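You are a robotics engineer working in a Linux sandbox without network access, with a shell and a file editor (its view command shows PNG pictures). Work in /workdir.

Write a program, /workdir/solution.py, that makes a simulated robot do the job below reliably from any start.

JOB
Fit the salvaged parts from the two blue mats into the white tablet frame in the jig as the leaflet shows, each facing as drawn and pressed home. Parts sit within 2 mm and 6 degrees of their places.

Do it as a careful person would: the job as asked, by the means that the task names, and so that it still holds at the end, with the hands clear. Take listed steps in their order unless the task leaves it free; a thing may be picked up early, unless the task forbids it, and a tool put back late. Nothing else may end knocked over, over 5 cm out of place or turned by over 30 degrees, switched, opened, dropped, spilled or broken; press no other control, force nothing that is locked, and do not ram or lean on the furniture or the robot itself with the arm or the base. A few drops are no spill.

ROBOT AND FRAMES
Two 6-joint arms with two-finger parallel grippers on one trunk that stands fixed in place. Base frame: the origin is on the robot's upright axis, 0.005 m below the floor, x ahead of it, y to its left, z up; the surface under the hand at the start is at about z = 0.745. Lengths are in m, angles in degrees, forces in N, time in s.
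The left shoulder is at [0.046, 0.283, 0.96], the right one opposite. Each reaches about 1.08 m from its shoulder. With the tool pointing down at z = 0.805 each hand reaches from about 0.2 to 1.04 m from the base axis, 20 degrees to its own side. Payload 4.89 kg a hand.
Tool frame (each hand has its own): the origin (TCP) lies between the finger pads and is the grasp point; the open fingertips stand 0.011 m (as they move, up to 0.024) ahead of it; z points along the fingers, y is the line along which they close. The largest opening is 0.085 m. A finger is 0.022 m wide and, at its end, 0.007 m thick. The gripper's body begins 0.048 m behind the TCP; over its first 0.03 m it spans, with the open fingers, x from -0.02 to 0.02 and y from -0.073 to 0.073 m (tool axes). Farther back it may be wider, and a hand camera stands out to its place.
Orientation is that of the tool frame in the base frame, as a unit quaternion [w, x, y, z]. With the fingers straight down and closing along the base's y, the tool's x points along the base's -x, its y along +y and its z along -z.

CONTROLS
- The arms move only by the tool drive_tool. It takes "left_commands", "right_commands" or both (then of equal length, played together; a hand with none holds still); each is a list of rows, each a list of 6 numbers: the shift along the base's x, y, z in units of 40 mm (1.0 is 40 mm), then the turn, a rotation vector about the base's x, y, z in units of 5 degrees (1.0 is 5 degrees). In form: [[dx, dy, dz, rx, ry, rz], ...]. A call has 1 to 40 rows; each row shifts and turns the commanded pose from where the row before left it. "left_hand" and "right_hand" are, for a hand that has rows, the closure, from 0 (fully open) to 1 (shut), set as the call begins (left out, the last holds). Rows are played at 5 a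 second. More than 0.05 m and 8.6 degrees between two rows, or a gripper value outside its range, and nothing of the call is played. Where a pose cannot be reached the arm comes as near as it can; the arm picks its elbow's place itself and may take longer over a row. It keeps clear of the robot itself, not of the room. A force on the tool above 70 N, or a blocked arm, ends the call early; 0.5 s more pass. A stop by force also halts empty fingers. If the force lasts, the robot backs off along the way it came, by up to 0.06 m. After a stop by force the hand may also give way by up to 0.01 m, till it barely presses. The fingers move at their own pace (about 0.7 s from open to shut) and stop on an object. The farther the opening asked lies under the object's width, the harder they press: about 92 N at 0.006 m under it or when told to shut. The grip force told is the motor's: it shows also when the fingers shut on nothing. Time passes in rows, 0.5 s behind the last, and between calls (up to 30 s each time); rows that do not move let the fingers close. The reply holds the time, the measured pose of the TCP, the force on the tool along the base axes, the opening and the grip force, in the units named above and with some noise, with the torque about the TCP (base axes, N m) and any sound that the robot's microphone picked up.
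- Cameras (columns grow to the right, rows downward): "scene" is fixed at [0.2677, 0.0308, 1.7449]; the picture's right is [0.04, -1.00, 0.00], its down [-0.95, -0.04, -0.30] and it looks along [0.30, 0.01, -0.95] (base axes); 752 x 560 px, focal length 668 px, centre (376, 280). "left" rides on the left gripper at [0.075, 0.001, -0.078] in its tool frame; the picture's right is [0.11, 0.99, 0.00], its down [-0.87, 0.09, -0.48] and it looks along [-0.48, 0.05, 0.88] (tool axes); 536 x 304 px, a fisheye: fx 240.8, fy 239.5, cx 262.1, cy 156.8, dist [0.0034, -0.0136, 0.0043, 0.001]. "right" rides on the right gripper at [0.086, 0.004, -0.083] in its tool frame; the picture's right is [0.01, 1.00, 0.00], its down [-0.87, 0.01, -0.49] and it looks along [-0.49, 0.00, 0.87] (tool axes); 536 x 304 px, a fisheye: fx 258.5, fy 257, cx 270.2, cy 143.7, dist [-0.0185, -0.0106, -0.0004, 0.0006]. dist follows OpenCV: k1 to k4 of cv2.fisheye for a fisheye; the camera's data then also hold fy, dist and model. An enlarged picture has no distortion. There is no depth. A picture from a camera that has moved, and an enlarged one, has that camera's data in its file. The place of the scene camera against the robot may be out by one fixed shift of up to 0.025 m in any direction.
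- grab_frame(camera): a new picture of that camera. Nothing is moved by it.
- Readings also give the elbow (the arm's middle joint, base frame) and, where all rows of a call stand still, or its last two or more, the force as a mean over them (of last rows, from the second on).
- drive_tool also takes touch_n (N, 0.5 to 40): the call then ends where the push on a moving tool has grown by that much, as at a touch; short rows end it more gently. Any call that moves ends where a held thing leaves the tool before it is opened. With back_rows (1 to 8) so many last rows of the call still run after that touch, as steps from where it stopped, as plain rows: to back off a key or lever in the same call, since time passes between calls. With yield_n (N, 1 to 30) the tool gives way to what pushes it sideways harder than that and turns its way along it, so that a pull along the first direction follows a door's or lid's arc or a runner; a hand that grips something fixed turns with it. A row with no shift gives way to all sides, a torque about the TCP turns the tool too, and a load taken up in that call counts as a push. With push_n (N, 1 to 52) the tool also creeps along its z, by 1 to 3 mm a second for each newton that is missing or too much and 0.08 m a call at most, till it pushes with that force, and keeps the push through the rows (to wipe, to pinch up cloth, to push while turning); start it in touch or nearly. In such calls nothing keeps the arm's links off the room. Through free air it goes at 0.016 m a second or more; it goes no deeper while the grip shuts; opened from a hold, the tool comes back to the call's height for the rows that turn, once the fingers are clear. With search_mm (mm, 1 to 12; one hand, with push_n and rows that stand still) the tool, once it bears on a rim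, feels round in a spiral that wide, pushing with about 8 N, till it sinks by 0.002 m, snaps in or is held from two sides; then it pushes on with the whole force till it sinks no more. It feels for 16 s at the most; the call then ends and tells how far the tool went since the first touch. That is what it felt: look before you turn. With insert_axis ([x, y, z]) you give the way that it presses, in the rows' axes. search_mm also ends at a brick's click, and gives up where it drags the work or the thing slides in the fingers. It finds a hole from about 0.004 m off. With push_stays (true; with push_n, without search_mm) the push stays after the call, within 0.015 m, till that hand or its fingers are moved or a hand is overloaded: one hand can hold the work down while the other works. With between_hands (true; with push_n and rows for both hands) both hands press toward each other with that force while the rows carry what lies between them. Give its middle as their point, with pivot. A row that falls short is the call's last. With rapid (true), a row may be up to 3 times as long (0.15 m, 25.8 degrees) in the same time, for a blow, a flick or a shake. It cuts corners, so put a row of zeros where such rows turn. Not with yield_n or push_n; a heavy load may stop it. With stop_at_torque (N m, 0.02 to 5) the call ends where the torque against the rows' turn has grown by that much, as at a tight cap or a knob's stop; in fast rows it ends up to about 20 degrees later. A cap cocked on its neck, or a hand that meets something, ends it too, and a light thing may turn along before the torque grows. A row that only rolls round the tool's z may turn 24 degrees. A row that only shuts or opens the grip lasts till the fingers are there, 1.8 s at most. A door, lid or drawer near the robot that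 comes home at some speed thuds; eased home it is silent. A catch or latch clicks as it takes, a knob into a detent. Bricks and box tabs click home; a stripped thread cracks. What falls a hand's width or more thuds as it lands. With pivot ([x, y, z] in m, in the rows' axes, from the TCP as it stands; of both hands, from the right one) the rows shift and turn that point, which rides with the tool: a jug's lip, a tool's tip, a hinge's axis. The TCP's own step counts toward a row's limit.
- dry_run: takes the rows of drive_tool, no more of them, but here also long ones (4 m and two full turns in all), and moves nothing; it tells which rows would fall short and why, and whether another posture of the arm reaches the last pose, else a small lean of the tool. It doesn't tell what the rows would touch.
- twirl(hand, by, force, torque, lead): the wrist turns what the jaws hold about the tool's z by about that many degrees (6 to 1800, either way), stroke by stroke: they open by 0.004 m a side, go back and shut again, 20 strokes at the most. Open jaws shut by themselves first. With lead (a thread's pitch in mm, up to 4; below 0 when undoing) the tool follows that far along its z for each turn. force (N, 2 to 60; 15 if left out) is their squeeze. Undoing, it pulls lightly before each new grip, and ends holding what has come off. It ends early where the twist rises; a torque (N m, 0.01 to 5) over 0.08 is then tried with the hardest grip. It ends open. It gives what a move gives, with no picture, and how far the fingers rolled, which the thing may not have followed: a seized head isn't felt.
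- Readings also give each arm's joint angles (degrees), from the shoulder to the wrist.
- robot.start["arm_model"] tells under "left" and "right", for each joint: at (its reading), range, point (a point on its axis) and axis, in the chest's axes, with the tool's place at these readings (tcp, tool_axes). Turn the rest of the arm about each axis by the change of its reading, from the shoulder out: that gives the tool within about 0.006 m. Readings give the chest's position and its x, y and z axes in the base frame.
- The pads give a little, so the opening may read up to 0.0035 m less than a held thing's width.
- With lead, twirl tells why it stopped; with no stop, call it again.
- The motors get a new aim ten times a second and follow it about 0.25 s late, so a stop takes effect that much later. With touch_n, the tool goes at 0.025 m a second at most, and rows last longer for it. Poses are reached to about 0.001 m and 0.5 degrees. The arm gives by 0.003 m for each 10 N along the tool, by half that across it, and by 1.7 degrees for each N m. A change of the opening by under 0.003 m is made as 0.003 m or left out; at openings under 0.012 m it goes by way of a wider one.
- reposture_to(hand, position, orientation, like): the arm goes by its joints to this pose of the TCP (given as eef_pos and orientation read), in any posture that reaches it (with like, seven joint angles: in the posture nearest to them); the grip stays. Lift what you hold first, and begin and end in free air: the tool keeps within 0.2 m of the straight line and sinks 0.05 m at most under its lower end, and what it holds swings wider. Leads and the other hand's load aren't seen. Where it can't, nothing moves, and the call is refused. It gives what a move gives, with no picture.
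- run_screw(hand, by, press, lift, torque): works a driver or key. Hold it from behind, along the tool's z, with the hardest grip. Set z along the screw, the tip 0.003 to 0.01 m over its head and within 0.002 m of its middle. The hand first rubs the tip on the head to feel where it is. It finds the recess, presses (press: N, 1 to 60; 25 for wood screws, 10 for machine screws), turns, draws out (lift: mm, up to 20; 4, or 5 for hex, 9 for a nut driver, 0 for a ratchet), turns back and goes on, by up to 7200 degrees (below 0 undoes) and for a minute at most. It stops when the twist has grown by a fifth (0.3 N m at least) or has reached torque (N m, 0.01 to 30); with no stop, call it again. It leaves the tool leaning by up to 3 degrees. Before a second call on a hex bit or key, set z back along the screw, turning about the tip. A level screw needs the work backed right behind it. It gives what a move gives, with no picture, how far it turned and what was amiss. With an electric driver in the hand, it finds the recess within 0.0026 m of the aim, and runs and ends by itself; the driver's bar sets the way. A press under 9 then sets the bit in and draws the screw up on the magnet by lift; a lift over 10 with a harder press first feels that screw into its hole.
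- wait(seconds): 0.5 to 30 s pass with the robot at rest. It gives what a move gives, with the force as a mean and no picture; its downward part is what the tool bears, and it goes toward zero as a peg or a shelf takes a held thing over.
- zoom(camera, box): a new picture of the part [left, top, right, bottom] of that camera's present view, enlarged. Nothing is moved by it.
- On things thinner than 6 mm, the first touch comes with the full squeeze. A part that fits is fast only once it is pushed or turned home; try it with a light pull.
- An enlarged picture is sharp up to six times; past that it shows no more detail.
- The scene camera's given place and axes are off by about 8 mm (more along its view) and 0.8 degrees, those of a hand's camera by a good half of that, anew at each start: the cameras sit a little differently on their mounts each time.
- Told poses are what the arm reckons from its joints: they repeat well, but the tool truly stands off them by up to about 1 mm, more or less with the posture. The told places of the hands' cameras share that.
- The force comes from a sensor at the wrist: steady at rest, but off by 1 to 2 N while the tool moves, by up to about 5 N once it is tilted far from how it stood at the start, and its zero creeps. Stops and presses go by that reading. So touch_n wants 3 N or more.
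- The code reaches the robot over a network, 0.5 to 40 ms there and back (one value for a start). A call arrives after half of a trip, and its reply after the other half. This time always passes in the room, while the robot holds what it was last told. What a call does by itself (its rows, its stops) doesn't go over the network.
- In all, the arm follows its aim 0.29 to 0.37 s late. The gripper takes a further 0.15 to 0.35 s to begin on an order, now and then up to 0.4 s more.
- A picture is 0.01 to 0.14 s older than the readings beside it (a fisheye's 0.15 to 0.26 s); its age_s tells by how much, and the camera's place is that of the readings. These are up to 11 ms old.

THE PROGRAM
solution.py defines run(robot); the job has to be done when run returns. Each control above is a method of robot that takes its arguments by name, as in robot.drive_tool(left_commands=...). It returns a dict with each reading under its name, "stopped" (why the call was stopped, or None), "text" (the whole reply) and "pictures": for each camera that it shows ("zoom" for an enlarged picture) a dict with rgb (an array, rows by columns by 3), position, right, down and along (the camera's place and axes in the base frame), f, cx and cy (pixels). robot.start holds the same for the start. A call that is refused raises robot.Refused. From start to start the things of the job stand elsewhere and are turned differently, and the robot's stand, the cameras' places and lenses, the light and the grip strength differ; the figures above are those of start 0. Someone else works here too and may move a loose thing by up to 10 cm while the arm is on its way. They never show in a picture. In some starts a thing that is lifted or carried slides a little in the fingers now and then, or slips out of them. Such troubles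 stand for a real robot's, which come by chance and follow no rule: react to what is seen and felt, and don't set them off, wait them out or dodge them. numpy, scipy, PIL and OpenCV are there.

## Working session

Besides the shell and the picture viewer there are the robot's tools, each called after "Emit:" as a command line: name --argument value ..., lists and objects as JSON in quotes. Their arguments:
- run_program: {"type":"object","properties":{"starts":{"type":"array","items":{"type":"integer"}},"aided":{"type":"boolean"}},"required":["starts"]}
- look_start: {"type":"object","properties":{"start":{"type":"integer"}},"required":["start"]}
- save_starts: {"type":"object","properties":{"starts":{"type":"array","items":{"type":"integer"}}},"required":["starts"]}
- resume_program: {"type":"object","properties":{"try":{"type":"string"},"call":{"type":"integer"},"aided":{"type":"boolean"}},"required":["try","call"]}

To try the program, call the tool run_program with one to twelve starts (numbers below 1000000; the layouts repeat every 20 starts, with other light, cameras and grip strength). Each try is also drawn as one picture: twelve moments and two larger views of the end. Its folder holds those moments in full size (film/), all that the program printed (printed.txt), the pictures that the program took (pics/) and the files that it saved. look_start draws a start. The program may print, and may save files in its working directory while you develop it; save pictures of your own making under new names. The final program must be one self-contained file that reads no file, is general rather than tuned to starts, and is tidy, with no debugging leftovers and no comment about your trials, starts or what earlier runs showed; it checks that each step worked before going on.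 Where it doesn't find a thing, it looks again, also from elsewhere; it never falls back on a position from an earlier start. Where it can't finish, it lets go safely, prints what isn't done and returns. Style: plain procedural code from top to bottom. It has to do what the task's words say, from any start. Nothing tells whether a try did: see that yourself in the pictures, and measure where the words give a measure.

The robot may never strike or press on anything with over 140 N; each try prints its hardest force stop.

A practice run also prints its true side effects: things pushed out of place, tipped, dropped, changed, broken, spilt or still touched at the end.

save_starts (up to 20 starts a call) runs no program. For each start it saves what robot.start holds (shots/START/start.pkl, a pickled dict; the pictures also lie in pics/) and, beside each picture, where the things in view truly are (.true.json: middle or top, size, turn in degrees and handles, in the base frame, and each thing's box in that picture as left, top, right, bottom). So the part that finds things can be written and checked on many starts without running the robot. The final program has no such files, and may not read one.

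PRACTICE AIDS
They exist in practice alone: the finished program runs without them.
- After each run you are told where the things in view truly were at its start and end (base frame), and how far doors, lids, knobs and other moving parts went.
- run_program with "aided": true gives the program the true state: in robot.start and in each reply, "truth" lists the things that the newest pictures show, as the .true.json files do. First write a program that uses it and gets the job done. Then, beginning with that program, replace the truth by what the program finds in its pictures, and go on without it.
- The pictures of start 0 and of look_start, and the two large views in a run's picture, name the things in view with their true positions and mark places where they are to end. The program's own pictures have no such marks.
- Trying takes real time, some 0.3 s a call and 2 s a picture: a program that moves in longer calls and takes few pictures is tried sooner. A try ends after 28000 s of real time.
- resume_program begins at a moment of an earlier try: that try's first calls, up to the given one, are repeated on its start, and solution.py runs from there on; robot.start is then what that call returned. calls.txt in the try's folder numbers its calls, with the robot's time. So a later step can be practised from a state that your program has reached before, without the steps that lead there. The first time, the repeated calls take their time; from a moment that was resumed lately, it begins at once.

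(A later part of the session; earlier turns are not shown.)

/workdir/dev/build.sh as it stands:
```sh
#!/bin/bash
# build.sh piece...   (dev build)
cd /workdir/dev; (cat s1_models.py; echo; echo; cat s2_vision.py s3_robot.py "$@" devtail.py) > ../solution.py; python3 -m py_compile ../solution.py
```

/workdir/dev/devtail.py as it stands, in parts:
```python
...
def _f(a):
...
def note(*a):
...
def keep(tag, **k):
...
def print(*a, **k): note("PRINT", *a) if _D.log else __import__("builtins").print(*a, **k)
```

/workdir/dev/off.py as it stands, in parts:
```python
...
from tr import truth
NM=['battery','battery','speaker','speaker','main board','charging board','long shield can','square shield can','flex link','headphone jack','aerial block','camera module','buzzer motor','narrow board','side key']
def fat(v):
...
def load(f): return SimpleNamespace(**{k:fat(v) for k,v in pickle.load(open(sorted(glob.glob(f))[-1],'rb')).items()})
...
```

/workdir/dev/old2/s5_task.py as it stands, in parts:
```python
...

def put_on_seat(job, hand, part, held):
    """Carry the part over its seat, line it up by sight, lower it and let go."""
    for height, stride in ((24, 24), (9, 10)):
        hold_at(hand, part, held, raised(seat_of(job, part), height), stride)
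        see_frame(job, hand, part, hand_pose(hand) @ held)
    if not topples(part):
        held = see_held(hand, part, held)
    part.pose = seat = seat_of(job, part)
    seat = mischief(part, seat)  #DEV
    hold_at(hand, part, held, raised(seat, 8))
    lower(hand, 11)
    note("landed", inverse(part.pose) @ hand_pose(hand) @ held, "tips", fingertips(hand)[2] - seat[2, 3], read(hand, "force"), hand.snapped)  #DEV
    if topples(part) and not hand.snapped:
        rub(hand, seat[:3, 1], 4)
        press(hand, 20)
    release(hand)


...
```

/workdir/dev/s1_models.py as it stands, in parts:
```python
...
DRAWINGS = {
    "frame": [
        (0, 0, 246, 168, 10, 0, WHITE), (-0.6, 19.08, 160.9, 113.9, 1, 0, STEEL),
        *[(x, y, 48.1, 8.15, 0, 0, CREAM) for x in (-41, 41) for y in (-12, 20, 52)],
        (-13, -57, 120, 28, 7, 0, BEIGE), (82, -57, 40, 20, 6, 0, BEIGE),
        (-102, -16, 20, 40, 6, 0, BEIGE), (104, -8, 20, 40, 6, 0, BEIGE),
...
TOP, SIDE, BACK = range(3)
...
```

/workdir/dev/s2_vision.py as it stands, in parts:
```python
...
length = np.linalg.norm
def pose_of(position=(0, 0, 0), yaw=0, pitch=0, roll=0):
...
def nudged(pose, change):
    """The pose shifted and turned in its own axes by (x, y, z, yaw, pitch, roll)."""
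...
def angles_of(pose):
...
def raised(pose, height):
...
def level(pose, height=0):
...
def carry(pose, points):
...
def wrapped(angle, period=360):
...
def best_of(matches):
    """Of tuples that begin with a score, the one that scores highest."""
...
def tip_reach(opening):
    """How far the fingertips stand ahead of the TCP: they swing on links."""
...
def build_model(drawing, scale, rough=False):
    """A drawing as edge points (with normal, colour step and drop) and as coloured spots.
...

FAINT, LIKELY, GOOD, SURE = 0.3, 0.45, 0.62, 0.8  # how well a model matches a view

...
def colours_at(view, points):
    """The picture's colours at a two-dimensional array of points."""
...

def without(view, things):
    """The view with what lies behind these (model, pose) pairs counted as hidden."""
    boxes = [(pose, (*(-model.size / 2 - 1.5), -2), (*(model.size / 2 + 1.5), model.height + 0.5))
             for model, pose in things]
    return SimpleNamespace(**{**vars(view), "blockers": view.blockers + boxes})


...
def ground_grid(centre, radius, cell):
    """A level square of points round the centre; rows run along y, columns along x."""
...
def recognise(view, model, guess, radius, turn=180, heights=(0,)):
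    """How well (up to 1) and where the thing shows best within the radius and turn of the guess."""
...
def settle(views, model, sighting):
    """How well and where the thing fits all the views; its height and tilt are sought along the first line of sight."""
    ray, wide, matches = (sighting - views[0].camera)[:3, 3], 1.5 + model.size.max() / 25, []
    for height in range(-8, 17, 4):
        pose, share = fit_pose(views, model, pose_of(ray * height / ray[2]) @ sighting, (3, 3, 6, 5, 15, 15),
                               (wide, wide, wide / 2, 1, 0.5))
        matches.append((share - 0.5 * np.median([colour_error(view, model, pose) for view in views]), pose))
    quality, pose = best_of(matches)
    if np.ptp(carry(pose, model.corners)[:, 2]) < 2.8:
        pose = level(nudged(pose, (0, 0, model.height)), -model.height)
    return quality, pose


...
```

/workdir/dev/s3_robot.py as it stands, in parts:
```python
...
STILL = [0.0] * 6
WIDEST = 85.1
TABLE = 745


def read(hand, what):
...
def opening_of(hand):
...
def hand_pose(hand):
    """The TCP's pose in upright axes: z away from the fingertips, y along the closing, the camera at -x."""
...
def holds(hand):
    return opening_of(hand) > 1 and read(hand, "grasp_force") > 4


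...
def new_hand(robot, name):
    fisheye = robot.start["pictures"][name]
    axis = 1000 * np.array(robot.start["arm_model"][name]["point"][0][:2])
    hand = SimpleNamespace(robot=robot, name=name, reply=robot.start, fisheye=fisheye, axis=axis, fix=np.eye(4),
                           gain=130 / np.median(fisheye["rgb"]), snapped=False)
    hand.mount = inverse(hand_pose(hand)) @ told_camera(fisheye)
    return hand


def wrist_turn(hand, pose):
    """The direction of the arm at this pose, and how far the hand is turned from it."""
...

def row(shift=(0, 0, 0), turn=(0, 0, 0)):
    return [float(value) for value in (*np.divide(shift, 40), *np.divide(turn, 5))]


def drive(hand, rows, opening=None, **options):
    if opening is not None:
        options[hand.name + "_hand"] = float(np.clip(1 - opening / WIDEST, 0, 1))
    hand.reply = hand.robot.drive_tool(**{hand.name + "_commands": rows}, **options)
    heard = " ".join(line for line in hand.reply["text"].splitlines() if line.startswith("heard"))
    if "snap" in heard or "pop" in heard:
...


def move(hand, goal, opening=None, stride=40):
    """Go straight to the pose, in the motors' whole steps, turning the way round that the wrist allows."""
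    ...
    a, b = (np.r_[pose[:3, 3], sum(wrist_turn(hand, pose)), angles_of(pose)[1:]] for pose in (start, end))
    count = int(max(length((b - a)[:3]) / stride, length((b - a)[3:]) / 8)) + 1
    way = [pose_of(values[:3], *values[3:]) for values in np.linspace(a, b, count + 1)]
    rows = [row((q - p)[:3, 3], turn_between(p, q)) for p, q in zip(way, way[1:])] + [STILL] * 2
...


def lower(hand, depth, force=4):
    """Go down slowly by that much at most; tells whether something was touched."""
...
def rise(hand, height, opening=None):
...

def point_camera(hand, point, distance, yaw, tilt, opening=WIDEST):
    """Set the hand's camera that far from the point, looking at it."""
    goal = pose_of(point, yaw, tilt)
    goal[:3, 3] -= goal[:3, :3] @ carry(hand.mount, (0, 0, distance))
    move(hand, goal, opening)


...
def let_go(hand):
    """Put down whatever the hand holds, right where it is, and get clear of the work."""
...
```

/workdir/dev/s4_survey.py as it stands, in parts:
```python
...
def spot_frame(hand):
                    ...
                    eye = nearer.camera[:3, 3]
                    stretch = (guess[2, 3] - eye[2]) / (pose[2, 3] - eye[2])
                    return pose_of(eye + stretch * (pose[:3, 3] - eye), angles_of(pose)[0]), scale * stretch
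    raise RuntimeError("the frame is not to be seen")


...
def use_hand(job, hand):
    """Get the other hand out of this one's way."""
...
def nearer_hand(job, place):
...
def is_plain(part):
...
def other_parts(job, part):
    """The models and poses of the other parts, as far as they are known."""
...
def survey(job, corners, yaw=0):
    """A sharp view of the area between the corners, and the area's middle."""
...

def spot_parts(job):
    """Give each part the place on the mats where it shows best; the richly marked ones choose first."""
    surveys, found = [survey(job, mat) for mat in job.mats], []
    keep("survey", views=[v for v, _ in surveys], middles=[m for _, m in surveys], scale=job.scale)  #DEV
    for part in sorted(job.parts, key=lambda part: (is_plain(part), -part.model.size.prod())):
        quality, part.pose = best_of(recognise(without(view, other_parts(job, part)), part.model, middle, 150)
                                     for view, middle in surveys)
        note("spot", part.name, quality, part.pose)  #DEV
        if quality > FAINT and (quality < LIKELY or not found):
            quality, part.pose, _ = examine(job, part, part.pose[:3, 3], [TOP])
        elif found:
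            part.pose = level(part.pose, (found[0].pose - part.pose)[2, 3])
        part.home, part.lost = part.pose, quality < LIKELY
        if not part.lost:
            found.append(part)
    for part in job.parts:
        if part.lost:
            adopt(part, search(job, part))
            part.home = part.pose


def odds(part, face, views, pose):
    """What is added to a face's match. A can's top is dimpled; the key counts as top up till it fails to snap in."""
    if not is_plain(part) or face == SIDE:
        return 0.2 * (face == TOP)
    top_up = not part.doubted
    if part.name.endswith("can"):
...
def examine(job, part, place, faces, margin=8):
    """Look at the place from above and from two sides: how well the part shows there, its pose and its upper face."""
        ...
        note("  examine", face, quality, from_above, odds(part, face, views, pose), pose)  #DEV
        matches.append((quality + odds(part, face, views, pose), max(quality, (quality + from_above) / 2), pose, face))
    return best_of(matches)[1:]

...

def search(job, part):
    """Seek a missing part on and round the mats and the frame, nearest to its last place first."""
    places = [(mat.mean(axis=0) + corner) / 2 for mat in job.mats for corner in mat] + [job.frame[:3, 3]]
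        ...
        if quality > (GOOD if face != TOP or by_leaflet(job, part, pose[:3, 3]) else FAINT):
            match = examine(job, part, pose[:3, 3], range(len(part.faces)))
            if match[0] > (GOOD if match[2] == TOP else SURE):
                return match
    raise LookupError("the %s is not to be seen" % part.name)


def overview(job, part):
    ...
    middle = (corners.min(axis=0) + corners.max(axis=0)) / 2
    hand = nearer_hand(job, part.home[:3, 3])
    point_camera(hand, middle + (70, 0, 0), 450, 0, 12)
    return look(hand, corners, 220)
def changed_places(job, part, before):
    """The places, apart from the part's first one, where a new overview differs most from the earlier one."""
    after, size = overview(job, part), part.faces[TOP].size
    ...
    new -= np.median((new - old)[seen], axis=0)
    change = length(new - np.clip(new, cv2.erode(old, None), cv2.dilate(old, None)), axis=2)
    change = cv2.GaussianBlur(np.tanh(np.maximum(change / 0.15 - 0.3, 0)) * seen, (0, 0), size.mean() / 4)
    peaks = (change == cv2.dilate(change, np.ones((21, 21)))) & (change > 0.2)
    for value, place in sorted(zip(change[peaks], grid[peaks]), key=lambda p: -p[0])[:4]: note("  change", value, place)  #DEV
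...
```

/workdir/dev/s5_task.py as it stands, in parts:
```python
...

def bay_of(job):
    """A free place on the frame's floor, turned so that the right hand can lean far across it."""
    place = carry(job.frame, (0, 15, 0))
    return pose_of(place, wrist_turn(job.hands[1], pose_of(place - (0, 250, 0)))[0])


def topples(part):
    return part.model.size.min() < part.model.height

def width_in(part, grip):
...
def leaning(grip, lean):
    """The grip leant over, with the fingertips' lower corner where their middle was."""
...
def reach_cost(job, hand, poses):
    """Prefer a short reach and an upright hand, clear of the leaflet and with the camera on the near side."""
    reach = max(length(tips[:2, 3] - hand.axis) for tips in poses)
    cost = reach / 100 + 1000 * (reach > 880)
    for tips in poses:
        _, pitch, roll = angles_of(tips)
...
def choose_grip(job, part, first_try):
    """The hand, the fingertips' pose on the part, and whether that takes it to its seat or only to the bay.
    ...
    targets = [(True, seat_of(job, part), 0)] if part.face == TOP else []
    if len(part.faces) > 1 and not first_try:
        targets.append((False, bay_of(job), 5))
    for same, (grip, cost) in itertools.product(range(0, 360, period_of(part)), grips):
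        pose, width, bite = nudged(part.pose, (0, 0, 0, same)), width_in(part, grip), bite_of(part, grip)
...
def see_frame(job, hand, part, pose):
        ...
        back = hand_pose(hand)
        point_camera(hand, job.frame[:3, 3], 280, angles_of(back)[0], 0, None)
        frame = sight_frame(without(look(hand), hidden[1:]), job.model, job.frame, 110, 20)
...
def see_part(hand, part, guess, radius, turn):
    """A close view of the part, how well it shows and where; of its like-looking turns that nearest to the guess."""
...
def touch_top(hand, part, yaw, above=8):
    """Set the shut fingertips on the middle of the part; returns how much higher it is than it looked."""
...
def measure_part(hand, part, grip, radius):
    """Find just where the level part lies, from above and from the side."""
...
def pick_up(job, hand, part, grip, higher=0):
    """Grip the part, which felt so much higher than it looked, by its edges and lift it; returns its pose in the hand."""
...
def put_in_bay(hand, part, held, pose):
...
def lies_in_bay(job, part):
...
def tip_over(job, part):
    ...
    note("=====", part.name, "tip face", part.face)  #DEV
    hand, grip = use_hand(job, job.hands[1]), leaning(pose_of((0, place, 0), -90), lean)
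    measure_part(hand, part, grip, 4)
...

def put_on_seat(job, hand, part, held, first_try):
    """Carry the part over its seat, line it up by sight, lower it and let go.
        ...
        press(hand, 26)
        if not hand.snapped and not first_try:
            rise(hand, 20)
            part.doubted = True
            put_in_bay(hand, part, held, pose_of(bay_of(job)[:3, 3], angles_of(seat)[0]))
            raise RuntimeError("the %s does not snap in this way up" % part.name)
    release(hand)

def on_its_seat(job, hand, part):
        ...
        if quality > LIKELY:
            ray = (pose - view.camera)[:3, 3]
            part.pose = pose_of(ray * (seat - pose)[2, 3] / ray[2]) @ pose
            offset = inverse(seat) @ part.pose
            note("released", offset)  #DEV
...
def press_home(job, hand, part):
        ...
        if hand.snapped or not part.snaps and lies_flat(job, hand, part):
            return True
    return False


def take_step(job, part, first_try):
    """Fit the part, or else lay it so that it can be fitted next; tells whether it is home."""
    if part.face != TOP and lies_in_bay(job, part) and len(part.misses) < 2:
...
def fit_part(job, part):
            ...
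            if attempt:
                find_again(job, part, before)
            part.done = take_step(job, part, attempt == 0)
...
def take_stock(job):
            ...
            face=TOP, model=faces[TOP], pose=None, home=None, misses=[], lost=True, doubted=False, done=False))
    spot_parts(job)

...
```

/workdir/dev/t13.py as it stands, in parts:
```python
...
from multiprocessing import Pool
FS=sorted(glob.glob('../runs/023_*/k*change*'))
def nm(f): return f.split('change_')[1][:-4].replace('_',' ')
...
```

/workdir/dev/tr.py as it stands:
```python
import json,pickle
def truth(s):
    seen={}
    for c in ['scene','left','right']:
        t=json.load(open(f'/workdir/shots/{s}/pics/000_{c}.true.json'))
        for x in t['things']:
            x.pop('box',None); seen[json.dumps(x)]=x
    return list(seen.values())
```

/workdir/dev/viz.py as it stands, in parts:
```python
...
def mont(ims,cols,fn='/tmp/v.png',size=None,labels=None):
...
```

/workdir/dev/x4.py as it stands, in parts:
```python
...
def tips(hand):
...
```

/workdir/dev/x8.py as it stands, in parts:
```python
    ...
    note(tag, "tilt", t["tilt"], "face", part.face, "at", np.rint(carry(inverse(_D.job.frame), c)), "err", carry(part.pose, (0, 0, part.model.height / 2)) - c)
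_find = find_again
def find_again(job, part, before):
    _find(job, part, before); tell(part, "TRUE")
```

```bash
cd /workdir/dev; grep -H "passed its limit" ../runs/0*/log.txt | sed -e 's/stops so far.*limit at//' -e 's/(the readings.*//' | cut -c9-150; python3 sm.py ../runs/025_start141 | sed -n '/^ 189/,/^ 549/p' | cut -c1-110 | tail -n +8
```

```text
022_start105/log.txt:320 592    . l 4 {'push_n': 26} [500.5  56.8 786. ] [0.9 0.4 1.3] w 0.0 g 62  70 N 
022_start105/log.txt:876 1817    . l 14 {'push_n': 5} [507.1  93.7 788.8] [0.1 0.5 1.3] w 0.0 g 66  70 N 
022_start105/log.txt:887 1833    . l 5  [506.   93.4 788.9] [-1.6  0.2  5.2] w 0.0 g 64  96 N 
022_start108/log.txt:1309 2889    . l 10 {'left_hand': 0.0} [900.2  55.8 838.1] [1.1 0.  2.9] w 85.3 g 0  70 N 
022_start108/log.txt:1309 2889 ERR the left arm was stopped: stopped in row 9 (left hand): the force on the tool passed its limit at 70 N 
022_start111/log.txt:1262 3139    . l 15  [688.6 130.9 811.2] [-0.4 -0.5 -0.8] w 0.0 g 50  82 N 
022_start111/log.txt:1262 3139 ERR the left arm was stopped: stopped in row 6 (left hand): the force on the tool passed its limit at 82 N 
025_start141/log.txt:257 496    . l 9  [757.6  76.9 834.6] [ 0.9 -2.7 -0.7] w 1.9 g 62  96 N 
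025_start141/log.txt:257 496 PRINT Trying again: the left arm was stopped: stopped in row 4 (left hand): the force on the tool passed its limi
025_start141/log.txt:257 496 ERR the left arm was stopped: stopped in row 4 (left hand): the force on the tool passed its limit at 96 N 
025_start141/log.txt:325 643    . l 1 {'left_hand': 0.83} [714.2 180.3 783.1] [-1.  -1.   4.4] w 15.2 g 0  70 N 
025_start141/log.txt:468 947    . l 1 {'left_hand': 0.83} [718.7 130.5 782.9] [-0.8 -0.9  4.4] w 14.1 g 0  70 N 
025_start141/log.txt:505 1028    . l 1 {'left_hand': 0.83} [723.8 147.  783.2] [-1.5 -0.6  5.3] w 5.7 g 0  70 N 
025_start141/log.txt:544 1108    . l 14 {'push_n': 4} [721.1 149.6 783. ] [ 0.  -0.7  1.4] w 0.0 g 56  70 N 
    334 SLIDE e{180° 17,19,2 e1} 
    345 TIP2 REACH e{180° 17,19,2 e0} 
    361 TIP2 REACH e{180° 17,19,2 e0} 
    377 l2>bay(0,0,0,0 c12) g0/-0.7 w-8.4 MISS e{180° 17,20,2 e1} 
    390 SLIDE e{180° 34,22,2 e1} 
    401 l2>bay(0,0,0,0 c12) g0/-0.7 w-7.2 MISS e{180° 34,22,2 e1} 
    414 l2>bay(0,0,0,0 c12) g0/-0.4 w-6.9 MISS e{180° 33,23,2 e1} 
    427 l2>bay(-9,0,0,0 c21) g0/-0.8 w-7.6 MISS e{180° 34,24,2 e1} 
    440 SLIDE e{180° 49,13,2 e1} 
    451 l2>bay(0,0,0,0 c12) g0/-0.5 w-7.2 MISS e{180° 50,14,2 e0} 
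    464 l2>bay(0,0,0,0 c12) STOP@468 g0/-0.7 w-7.6 MISS e{180° 50,16,2 e1} 
    477 l2>bay(0,0,0,0 c21) g0/-0.3 w-6.9 MISS e{180° 51,16,2 e1} 
    490 SLIDE e{180° 34,21,2 e1} 
    501 l2>bay(0,0,0,0 c12) STOP@505 g0/-1.0 w-6.9 MISS e{180° 35,19,2 e0} 
    514 l2>bay(0,0,0,0 c12) g2/-1.0 w-6.5 MISS e{180° 34,20,2 e1} 
    527 l2>bay(0,0,0,0 c21) g0/-0.6 w-7.6 MISS e{180° 35,20,2 e1} 
    540 SLIDE STOP@544 GAVEUP Traceback (most recent call last): 
 549 long   l g18/3.1 DROP e{0° 26,-16,2 e0} 
```

```bash
cd /workdir/dev; cat > a.py <<'E'
import glob,re,collections
import numpy as np
tr=lambda w:np.sqrt(57.15**2-(w/2-6)**2)-33.15
R=collections.defaultdict(list)
for f in sorted(glob.glob('../runs/02[25]*/log.txt')):
    tilt=None;hdr=None
    for l in open(f):
        w=l.split()
        if len(w)<4: continue
        if w[2]=='TRUE' and 'tilt' in w:
            try:
                tilt=float(w[w.index('tilt')+1]); e=[float(x) for x in re.findall(r'\[([^\]]*)\]',l)[-1].split()]
                if np.hypot(e[0],e[1])>3: tilt=None
            except Exception: tilt=None
        if w[2]=='=====': hdr=l; t=tilt; tilt=None
        if w[2]=='.':
            m=re.search(r'\[([^\]]*)\] \[([^\]]*)\] w ([\d.-]+)',l); z=float(m.group(1).split()[2]); op=float(m.group(3))
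            if 'touch_n' in l: z0=z-tr(op); touched='stopped' in l
        if w[2]=='grip' and t is not None and min(t,180-t)<4 and 'tip' not in hdr and re.search('can|board|flex',hdr):
            p=[float(x) for x in re.findall(r'<([^>]*)>',hdr)[0].replace('|','').split()]
            ok=float(w[4])>5 and abs(float(w[3]))<2.3
            d=float(w[6])+(z-tr(op)-z0)
            R[hdr.split()[3],abs(p[4])>1].append('%s%.1f%s'%('+' if ok else 'X',d,'t' if touched else ''))
for k in sorted(R): print(k,' '.join(R[k]))
E
python3 a.py
```

```text
('charging', False) X-8.6t +2.7 +3.3t +2.0 X-2.9t +2.9t +2.6 +2.2
('charging', True) +-1.3t +-1.5t
('flex', False) +3.6t +2.9 +5.4 +2.7 +2.9 +1.7t +2.6
('flex', True) X-1.7t +-2.0t
('long', False) +2.4 +2.6 +1.8 +-0.0t
('long', True) +0.6t
('main', False) +1.0t +3.0 X1.7 X1.8t +4.5 +3.6
('narrow', False) +2.4 +2.5 +3.0 +2.9 +3.5 +3.3 X-1.6t X-1.2t X-1.8t X-1.0t X-1.4t X-1.5t X-1.1t X-1.6t X-1.7t +2.8 +2.3 +3.0 +4.3 +2.2t +2.1 +2.2 X1.6 +2.9
('narrow', True) +2.0 +2.0 +1.2 +-4.2t
('square', False) X2.5 +1.8t X2.5 +2.4 X2.6 X2.7 +2.7 X2.4t X2.4 X2.6 X2.6 +2.8 +3.0 X2.6 X2.7 X1.6t X1.7t X1.6t X1.9t X1.4t X2.0 X1.6t X1.9t X1.5t X1.3t X1.6t X1.8t +2.0t
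('square', True) +-2.1t +-2.5t +-2.5t
```

```bash
cd /workdir/dev; for f in ../runs/01[3-9]*/log.txt ../runs/02*/log.txt; do n=$(grep -c "out of reach" $f); [ $n -gt 0 ] && echo -n "$(echo $f | cut -d/ -f3):$n "; done; echo; grep -h "out of reach" ../runs/01[3-9]*/log.txt ../runs/02*/log.txt | sed -e 's/.*out of reach[^(]*(row [0-9]*: //' -e 's/; short by.*//' | sort | uniq -c; grep -h "out of reach" ../runs/01[3-9]*/log.txt ../runs/02*/log.txt | grep -v "joint 3" | cut -c1-260 | head -5; grep -h " \. " ../runs/02*/log.txt | sed -e 's/.* w [-0-9.]* g [0-9]* //' -e 's/[0-9.]\+/N/g' | tr '/' '\n' | cut -c1-100 | sed -e 's/^ *//' -e 's/ *$//' -e 's/left hand\|right hand/H/' | sort | uniq -c | sort -rn | head -20
```

```text
013_start34:25 022_start100:10 022_start108:28 022_start111:111 025_start127:1 025_start141:73 025_start155:1 
    249 joint 3 at its end (1 is at the shoulder)
  13836 
   7929 stops so far: N, the hardest at N N
   1323 stopped in row N (H): the force on the tool changed by as much as was asked; the commanded
    582 stopped in row N (H): the force on the tool changed by as much as was asked; the commanded p
    224 H out of reach, approached as far as the arm can: row N (row N: joint N at its end (N is at
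     90 heard: snap
     26 stopped in row N (H): the held thing left the tool; the commanded pose is now the measured
     22 stopped in row N (H): the held thing left the tool; the commanded pose is now the measured o
     10 stopped in row N (H): the force on the tool passed its limit at N N (the readings are from
      8 heard: thud
      2 heard: pop
      1 heard: thud, thud, thud, thud
      1 heard: thud, thud
```

```bash
cd /workdir/dev; cat > a.py <<'E'
import pickle,numpy as np
from tr import truth
for s in range(20):
    st=pickle.load(open(f'/workdir/shots/{s}/start.pkl','rb'))
    ax=[1000*np.array(st['arm_model'][n]['point'][0][:2]) for n in('left','right')]
    T=truth(s); 
    fr=[t for t in T if 'frame' in t['name']][0]; F=1000*np.array(fr['centre'][:2]); y=np.radians(fr['yaw']); R=np.array([[np.cos(y),-np.sin(y)],[np.sin(y),np.cos(y)]])
    seats={'aerial':(-93,30),'camera':(-99,66),'key':(-120,44),'narrow':(96,68),'buzzer':(104,38),'tablet battery':(41,20),'main':(-65,-57),'speaker':(104,-8),'jack':(-103,-61)}
    o=[]
    for t in T:
        for k,v in seats.items():
            if k in t['name']:
                P=1000*np.array(t['centre'][:2]); r=0
                for sg in ((1,-1) if k in('speaker','tablet battery') else (1,)):
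                    S=F+R@(np.array(v)*(sg,1)); r=max(r,min(max(np.linalg.norm(P-a),np.linalg.norm(S-a)) for a in ax))
                o.append((round(r),k))
    print(s,F,sorted(o)[::-1][:3])
print(st['arm_model']['left']['point'][:3], st['arm_model']['left']['range'])
E
python3 a.py
```

```text
Traceback (most recent call last):
  File "/workdir/dev/a.py", line 7, in <module>
    fr=[t for t in T if 'frame' in t['name']][0]; F=1000*np.array(fr['centre'][:2]); y=np.radians(fr['yaw']); R=np.array([[np.cos(y),-np.sin(y)],[np.sin(y),np.cos(y)]])
       ~~~~~~~~~~~~~~~~~~~~~~~~~~~~~~~~~~~~~~^^^
IndexError: list index out of range
```

```bash
cd /workdir/dev; sed -i "s/fr=\[t for t in T if 'frame' in t\['name'\]\]\[0\];/fr=[t for t in T if 'frame' in t['name'] or 'jig' in t['name']]\n    if not fr: print(s,'none'); continue\n    fr=fr[0];/" a.py; python3 a.py
```

```text
0 none
1 none
2 none
3 none
4 [602.  81.] [(822, 'aerial'), (803, 'speaker'), (780, 'camera')]
5 none
6 none
7 [612. 115.] [(830, 'key'), (804, 'tablet battery'), (792, 'tablet battery')]
8 none
9 none
10 none
11 none
12 none
13 none
14 none
15 none
16 none
17 none
18 none
19 none
[[0.06, 0.42, 0.0], [0.0739, 0.2827, 0.0], [0.0739, 0.2827, 0.0]] [[-170.0, 170.0], [-95.0, 112.0], [0.0, 0.0], [2.0, 164.0], [-66.0, 273.0], [-170.0, 170.0], [-175.0, 175.0]]
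```

```bash
cd /workdir/dev; mkdir -p old3; cp s[1-5]_*.py old3/; cat > ed.py <<'E'
def edit(f,*pairs):
    s=open(f).read()
    for a,b in zip(pairs[::2],pairs[1::2]):
        assert s.count(a)==1,(f,s.count(a),a)
        s=s.replace(a,b)
    open(f,'w').write(s)
def swap(f,name,new):
    import re
    s=open(f).read()
    m=re.search(r'^def %s\(.*?(?=^\n\n(?:def |# ---|[A-Z])|\Z)'%name,s,re.S|re.M); assert m,name
    open(f,'w').write(s[:m.start()]+new.strip('\n')+'\n'+s[m.end():] if new else s[:m.start()]+s[m.end()+2:])
E
cat > a.py <<'E'
from ed import *
edit('s2_vision.py',
'''def without(view, things):
    """The view with what lies behind these (model, pose) pairs counted as hidden."""
    boxes = [(pose, (*(-model.size / 2 - 1.5), -2), (*(model.size / 2 + 1.5), model.height + 0.5))
''','''def along_sight(view, pose, rise):
    """The pose shifted along the view's line of sight till it is so much higher."""
    ray = (pose - view.camera)[:3, 3]
    return pose_of(ray * rise / ray[2]) @ pose


def without(view, things, headroom=0.5):
    """The view with what lies behind these (model, pose) pairs counted as hidden."""
    boxes = [(pose, (*(-model.size / 2 - 1.5), -2), (*(model.size / 2 + 1.5), model.height + headroom))
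''',
'''    ray, wide, matches = (sighting - views[0].camera)[:3, 3], 1.5 + model.size.max() / 25, []
''','''    wide, matches = 1.5 + model.size.max() / 25, []
''',
'pose_of(ray * height / ray[2]) @ sighting','along_sight(views[0], sighting, height)')
edit('s3_robot.py',
'TABLE = 745\n','TABLE = 745\nREACH = 920  # from the shoulder to the wrist\n',
'''    return opening_of(hand) > 1 and read(hand, "grasp_force") > 4
''','''    return opening_of(hand) > 1 and (read(hand, "grasp_force") > 4 or opening_of(hand) > hand.asked + 2)
''',
'''gain=130 / np.median(fisheye["rgb"]), snapped=False)''','''gain=130 / np.median(fisheye["rgb"]), asked=WIDEST, snapped=False)''',
'''def row(shift''','''def stretch(hand, pose):
    """How far the wrist is from the shoulder at this pose."""
    return length(carry(pose, (0, 0, 255)) - (*hand.axis, 960))


def row(shift''',
'''        options[hand.name + "_hand"] = float(np.clip(1 - opening / WIDEST, 0, 1))
''','''        hand.asked = np.clip(opening, 0, WIDEST)
        options[hand.name + "_hand"] = float(1 - hand.asked / WIDEST)
''',
'''    count = int(max(length((b - a)[:3]) / stride, length((b - a)[3:]) / 8)) + 1
''','''    yaw, pitch, roll = np.abs(b - a)[3:]
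    count = int(max(length((b - a)[:3]) / stride, np.hypot(yaw + roll, pitch) / 8)) + 1
''')
swap('s3_robot.py','point_camera','''
def point_camera(hand, point, distance, yaw, tilt, opening=WIDEST):
    """Set the hand's camera that far from the point, looking at it; with less tilt if the arm is too short."""
    goals = [pose_of(point, yaw, tilt - less) @ pose_of(-carry(hand.mount, (0, 0, distance))) for less in range(0, 28, 4)]
    move(hand, min(goals, key=lambda goal: max(stretch(hand, goal), REACH)), opening)
''')
edit('s4_survey.py',
'''                    stretch = (guess[2, 3] - eye[2]) / (pose[2, 3] - eye[2])
                    return pose_of(eye + stretch * (pose[:3, 3] - eye), angles_of(pose)[0]), scale * stretch
''','''                    farther = (guess[2, 3] - eye[2]) / (pose[2, 3] - eye[2])
                    return pose_of(eye + farther * (pose[:3, 3] - eye), angles_of(pose)[0]), scale * farther
''',
'''        return 0.2 * (face == TOP)
''','''        return {TOP: 0.2, SIDE: -0.05, BACK: 0}[face]
''',
'''        matches.append((quality + odds(part, face, views, pose), max(quality, (quality + from_above) / 2), pose, face))
''','''        bonus = odds(part, face, views, pose)
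        matches.append((quality + bonus, max(quality, (quality + from_above) / 2) + bonus, pose, face))
''',
'''    hand = nearer_hand(job, part.home[:3, 3])
    point_camera(hand, middle''','''    hand = nearer_hand(job, middle)
    point_camera(hand, middle''',
'''    change = length(new - np.clip(new, cv2.erode(old, None), cv2.dilate(old, None)), axis=2)
    change = cv2.GaussianBlur(np.tanh(np.maximum(change / 0.15 - 0.3, 0)) * seen, (0, 0), size.mean() / 4)
''','''    bounds, change = np.array([cv2.erode(old, None), cv2.dilate(old, None)]), 1
    for shift in itertools.product(range(-6, 7, 2), repeat=2):
        excess = length(new - np.clip(new, *np.roll(bounds, shift, axis=(1, 2))), axis=2)
        excess = np.tanh(np.maximum(excess / 0.15 - 0.3, 0)) * seen
        change = np.minimum(change, cv2.GaussianBlur(excess, (0, 0), size.mean() / 4))
''',
'''"""The places, apart from the part's first one, where a new overview differs most from the earlier one."""''',
'''"""Where, apart from the part's first place, a new overview differs from the earlier one by more than a shift."""''')
swap('s4_survey.py','spot_parts','''
def spot_parts(job):
    """Give each part the place on the mats where it shows best; the richly marked ones choose first."""
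    surveys, height = [survey(job, mat) for mat in job.mats], None
    keep("survey", views=[v for v, _ in surveys], middles=[m for _, m in surveys], scale=job.scale)  #DEV
    for part in sorted(job.parts, key=lambda part: (is_plain(part), -part.model.size.prod())):
        quality, pose, view = best_of(
            (*recognise(without(view, other_parts(job, part), 8), part.model, middle, 150), view) for view, middle in surveys)
        note("spot", part.name, quality, pose)  #DEV
        if quality > LIKELY and height is not None:
            part.pose, part.lost = level(along_sight(view, pose, height - pose[2, 3])), False
        else:
            quality, part.pose, _ = examine(job, part, pose[:3, 3], [TOP])
            part.lost = quality < FOUND
        part.home = part.pose
        if height is None and not part.lost:
            height = part.pose[2, 3]
    for part in job.parts:
        if part.lost:
            find(job, part, far_places(job, part))
            part.home = part.pose
''')
swap('s4_survey.py','adopt','''
def find(job, part, places):
    """Examine the (place, margin) pairs till the part shows well; the longer that takes, the less will do."""
    best = 0.0, part.pose, TOP
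    for count, (place, margin) in enumerate(places):
        best = best_of([best, examine(job, part, place, range(len(part.faces)), margin)])
        if best[0] > max(SURE - 0.02 * count, FOUND):
            break
    if best[0] < FOUND:
        raise LookupError("the %s is not to be seen" % part.name)
    _, part.pose, part.face = best
    part.model, part.lost = part.faces[part.face], False
''')
edit('s4_survey.py',
'''def search(job, part):
    """Seek a missing part on and round the mats and the frame, nearest to its last place first."""''',
'''def far_places(job, part):
    """Look over the mats, the frame and what lies round them for places where the part may be."""''',
'''            match = examine(job, part, pose[:3, 3], range(len(part.faces)))
            if match[0] > (GOOD if match[2] == TOP else SURE):
                return match
    raise LookupError("the %s is not to be seen" % part.name)
''','''            yield pose[:3, 3], 8
''')
swap('s4_survey.py','find_again','''
def likely_places(job, part, before):
    """Where the part was left, where something has changed, round its first place, and then anywhere."""
    if not part.lost:
        yield part.pose[:3, 3], 14
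    for place in changed_places(job, part, before):
        yield place, 8
    yield part.home[:3, 3], 35
    yield from far_places(job, part)
''')
edit('s2_vision.py','FAINT, LIKELY, GOOD, SURE = 0.3, 0.45, 0.62, 0.8','FAINT, LIKELY, GOOD, FOUND, SURE = 0.3, 0.45, 0.62, 0.68, 0.8')
swap('s5_task.py','bay_of','''
def bay_of(job):
    """A free place on the frame's floor, turned so that the nearer hand can lean far across it to its own side."""
    place = carry(job.frame, (0, 15, 0))
    hand = min(job.hands, key=lambda hand: length(place[:2] - hand.axis))
    side = np.sign(hand.axis[1])
    return pose_of(place, wrist_turn(hand, pose_of(place + (0, 250 * side, 0)))[0] + 90 + 90 * side)
''')
edit('s5_task.py',
'''    reach = max(length(tips[:2, 3] - hand.axis) for tips in poses)
    cost = reach / 100 + 1000 * (reach > 880)
''','''    reach = max(stretch(hand, nudged(tips, (0, 0, 50))) for tips in poses)
    cost = reach / 100 + 1000 * (reach > REACH)
''',
'''    if len(part.faces) > 1 and not first_try:
        targets.append((False, bay_of(job), 5))
''','''    targets.append((False, bay_of(job), 100 if first_try or len(part.faces) == 1 or lies_in_bay(job, part) else 5))
''',
'use_hand(job, job.hands[1]), leaning','nearer_hand(job, bay[:3, 3]), leaning',
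'def put_on_seat(job, hand, part, held, first_try):','def put_on_seat(job, hand, part, held):',
'    put_on_seat(job, hand, part, held, first_try)','    put_on_seat(job, hand, part, held)',
'''        if not hand.snapped and not first_try:
            rise(hand, 20)
            part.doubted = True
            put_in_bay(hand, part, held, pose_of(bay_of(job)[:3, 3], angles_of(seat)[0]))
            raise RuntimeError("the %s does not snap in this way up" % part.name)
''','',
'''            ray = (pose - view.camera)[:3, 3]
            part.pose = pose_of(ray * (seat - pose)[2, 3] / ray[2]) @ pose
''','''            part.pose = along_sight(view, pose, (seat - pose)[2, 3])
''',
'''            return True
    return False


def take_step''','''            return True
    part.doubted = True
    return False


def take_step''',
'find_again(job, part, before)','find(job, part, likely_places(job, part, before))')
edit('x8.py','''_find = find_again
def find_again(job, part, before):
    _find(job, part, before)''','''_find = find
def find(job, part, places):
    _find(job, part, places)''')
E
python3 a.py && ./build.sh s4_survey.py s5_task.py x8.py; sed -n 1,40p t14.py
```

```text
from t11 import *
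for f,tilt,res,t in pickle.load(open('/tmp/R.pkl','rb')):
    if 'can' not in f: continue
    d=load(f); m=build_model(DRAWINGS[nm(f)],d.scale); p=res[0][2]
    print(tilt,np.sort([dimple_contrast(v,m,p) for v in d.views]).round(0),end='; ')
print()
R=[]
for f in sorted(glob.glob('../runs/022_*/k*see*can.pkl')):
    d=load(f); name=f.split('see_')[1][:-4].replace('_',' '); m=build_model(DRAWINGS[name],d.scale)
    if d.face==SIDE: continue
    p,sh=fit_pose(d.views,m,d.pose,(1,1,1,1,1,1))
    if sh<0.7: continue
    R.append((dimple_contrast(d.views[0],m,p),np.clip(ortho(d.views[0],p,9,9,0.22,m.height),0,255).astype(np.uint8)))
R.sort(key=lambda r:r[0]); ims=[]
for v,im in R[:64]: cv2.putText(im,'%.1f'%v,(3,12),0,0.4,(255,0,0)); ims.append(im)
print(len(R)); mont(ims,16)
```

```bash
cd /workdir/dev; cat > t15.py <<'E'
exec(open('/workdir/dev/off.py').read())
def note(*a): pass
import collections
R=collections.Counter(); t0=time.time()
fs=sorted(glob.glob('../runs/023_*/k*change*'))[int(sys.argv[1])::2]+glob.glob('../runs/025_start155/k0262*')*(sys.argv[1]=='0')
for f in fs:
    d=load(f); name=f.split('change_')[1][:-4].replace('_',' ')
    def overview(job,part): return d.views[1]
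    part=SimpleNamespace(faces=[build_model(DRAWINGS[name],d.scale)],home=d.home)
    P=changed_places(SimpleNamespace(frame=d.frame),part,d.views[0])
    c=1000*np.array(d.truth['centre'][:2]) if hasattr(d,'truth') else np.array([605,53])
    e=[length(p[:2]-c) for p in P]; ok=[i for i,x in enumerate(e) if x<8+part.faces[0].size.max()/3]
    R[ok[0] if ok else -1]+=1; R['n']+=len(P)
    if not ok or ok[0] or '025' in f: print(f[8:],np.rint(e),'home',round(length(c-d.home[:2,3])))
print(R,(time.time()-t0)/len(fs))
E
(OMP_NUM_THREADS=1 python3 t15.py 0 & OMP_NUM_THREADS=1 python3 t15.py 1; wait)
```

```text
Traceback (most recent call last):
  File "/workdir/dev/t15.py", line 10, in <module>
    P=changed_places(SimpleNamespace(frame=d.frame),part,d.views[0])
  File "<string>", line 849, in changed_places
AttributeError: 'types.SimpleNamespace' object has no attribute 'name'
Traceback (most recent call last):
  File "/workdir/dev/t15.py", line 10, in <module>
    P=changed_places(SimpleNamespace(frame=d.frame),part,d.views[0])
  File "<string>", line 849, in changed_places
AttributeError: 'types.SimpleNamespace' object has no attribute 'name'
```

```bash
cd /workdir/dev; sed -i 's/part=SimpleNamespace(faces/part=SimpleNamespace(name=name,faces/; s/SimpleNamespace(frame=d.frame)/SimpleNamespace(frame=d.frame,scale=1)/' t15.py; (OMP_NUM_THREADS=1 python3 t15.py 0 & OMP_NUM_THREADS=1 python3 t15.py 1; wait)
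```

```text
023_start122/k0436_change_battery.pkl [60.] home 102
023_start124/k0336_change_speaker.pkl [403. 401. 383.] home 216
023_start126/k0249_change_side_key.pkl [368. 353. 377.] home 110
023_start135/k0486_change_battery.pkl [54.] home 140
025_start155/k0262_change_square_shield_can.pkl [11.] home 265
Counter({'n': 62, 0: 46, -1: 4}) 1.7604936361312866
023_start122/k0406_change_speaker.pkl [] home 3
023_start126/k0100_change_main_board.pkl [] home 1
023_start126/k0424_change_speaker.pkl [500.   8. 231.] home 26
Counter({'n': 57, 0: 45, -1: 2, 1: 1}) 1.838907852768898
```

```bash
cd /workdir/dev; cat > a.py <<'E'
exec(open('/workdir/dev/off.py').read())
ims=[]
for f,name in (('023_start124/k0336','speaker'),('023_start126/k0249','side key')):
    d=load('../runs/%s*'%f)
    def overview(job,part): return d.views[1]
    part=SimpleNamespace(name=name,faces=[build_model(DRAWINGS[name],d.scale)],home=d.home)
    P=changed_places(SimpleNamespace(frame=d.frame,scale=1),part,d.views[0]); print(d.truth['centre'],_f(d.frame))
    grid=ground_grid((d.home+d.frame)[:3,3]/2,380,2)[::-1,::-1].transpose(1,0,2)
    a,b=[colours_at(v,grid) for v in d.views]
    ims+=[a,b,128+(b-a)]
mont(ims,3)
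E
python3 a.py
```

```text
0 0   change 0.996 [641.3  638.14 751.03]
0 0   change 0.984 [ 690.3  -121.86  751.03]
0 0   change 0.956 [ 633.3  -121.86  751.03]
0 0   change 0.940 [539.3  251.14 751.03]
[0.538, 0.249, 0.741] <602.37 82.58 751.70 | -86.72 -0.03 0.01>
0 0   change 0.973 [ 677.35 -194.86  749.99]
0 0   change 0.968 [ 639.35 -183.86  749.99]
0 0   change 0.968 [ 696.35 -200.86  749.99]
0 0   change 0.952 [651.35 354.14 749.99]
[0.622, 0.169, 0.74] <652.17 25.97 751.44 | -89.39 -0.03 -0.01>
```

View /tmp/v.png

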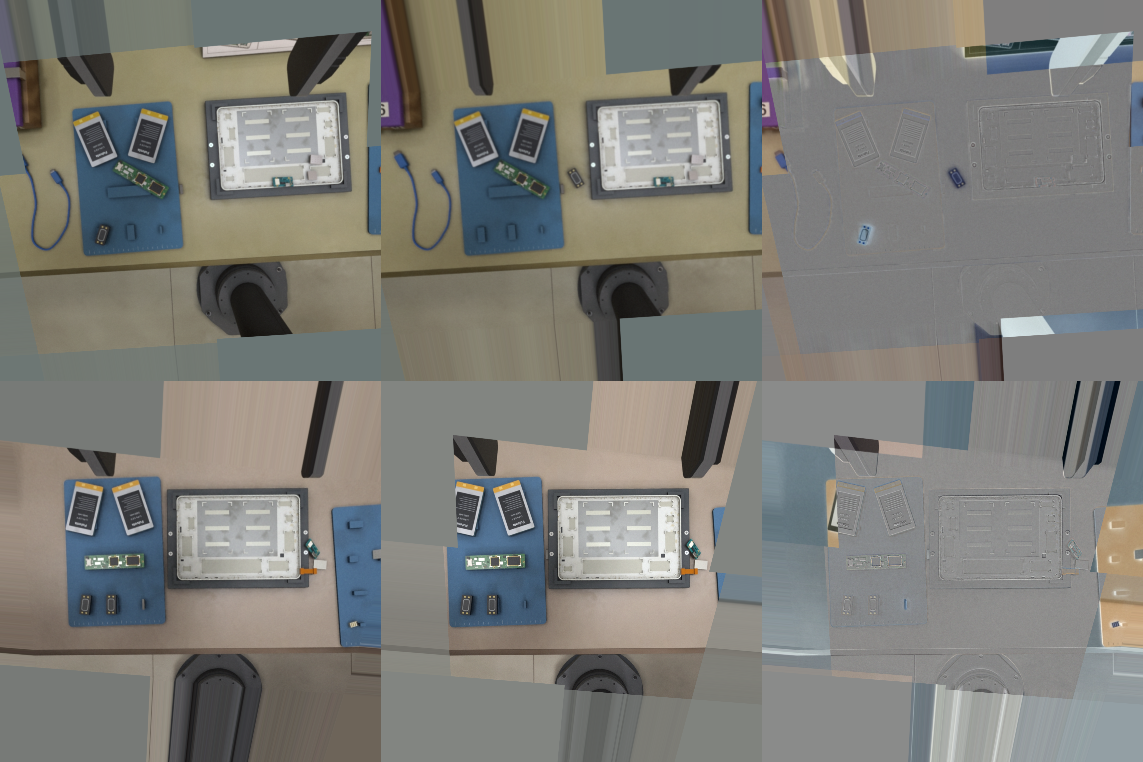

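```bash
cd /workdir/dev; cat > x10.py <<'E'

def fit_part(job, part):
    part.snaps = True
    if part.name not in ("square shield can", "narrow board"): return
    before = overview(job, part)
    hand, grip, _ = choose_grip(job, part, True)
    measure_part(hand, part, grip, 14)
    higher = touch_top(hand, part, angles_of(part.pose @ grip)[0]); rise(hand, 10)
    held = pick_up(job, hand, part, grip, higher)
    put_in_bay(hand, part, held, pose_of(bay_of(job)[:3, 3], -90))
    find(job, part, likely_places(job, part, before))
    hand = nearer_hand(job, part.pose[:3, 3])
    z0 = part.pose[2, 3]
    S = [(0, 0, 3), (0, 1, 3), (0, 2, 3), (0, 4, 3), (0, 0, 1.5), (0, 2, 1.5), (0, -1, 3), (4, 0, 3), (10, 0, 3), (25, 0, 3), (10, 2, 3)]
    for lean, deeper, under in S * 3:
        try:
            point_camera(hand, part.pose[:3, 3], 175, 0, 20)
            view, q, pose = see_part(hand, part, level(part.pose), 10, 40)
            if q < 0.5:
                find(job, part, likely_places(job, part, before))
            else: part.pose = level(along_sight(view, pose, z0 - pose[2, 3]))
            turn = min(range(0, 360, 90) if "can" in part.name else (90, 270), key=lambda t: abs(wrapped(angles_of(part.pose)[0] + t)))
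            grip = leaning(pose_of(yaw=turn), lean) if lean else pose_of(yaw=turn)
            width = width_in(part, grip)
            move(hand, raised(part.pose @ nudged(grip, (0, 0, tip_reach(width))), 6), width + 7)
            drive(hand, [STILL], width + 7)
            lower(hand, 12)
            if deeper: drive(hand, [row((0, 0, -deeper))] + [STILL] * 2)
            low = lambda: carry(hand_pose(hand), (11, 0, -tip_reach(opening_of(hand))))[2] - bay_of(job)[2, 3]
            a, fa = low(), read(hand, "force")[2]
            drive(hand, [STILL], width - under)
            b, g, w, st = low(), read(hand, "grasp_force"), opening_of(hand) - width, hand.reply["stopped"]
            drive(hand, [row((0, 0, 2))] * (2 + max(deeper, 0) // 2) + [STILL] * 2)
            note("EXP", part.name.split()[0], lean, deeper, under, int(read(hand, "grasp_force") > 3 and abs(opening_of(hand) - width) < 1.2), a, fa, b, g, w, int(bool(st)))
            lower(hand, 3)
            drive(hand, [STILL], width + 5); rise(hand, 28)
        except job.troubles as e:
            note("ERR", e); let_go(hand)
    try:
        for _ in range(3):
            find(job, part, likely_places(job, part, before))
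            grip = leaning(pose_of(yaw=turn), 25)
            try: held = pick_up(job, hand, part, grip)
            except RuntimeError: let_go(hand); continue
            put_in_bay(hand, part, held, pose_of((0, 50, 0)) @ part.pose); break
    except Exception as e: note("ERR", e)
E
./build.sh s4_survey.py s5_task.py x10.py
```

```text
(no output)
```

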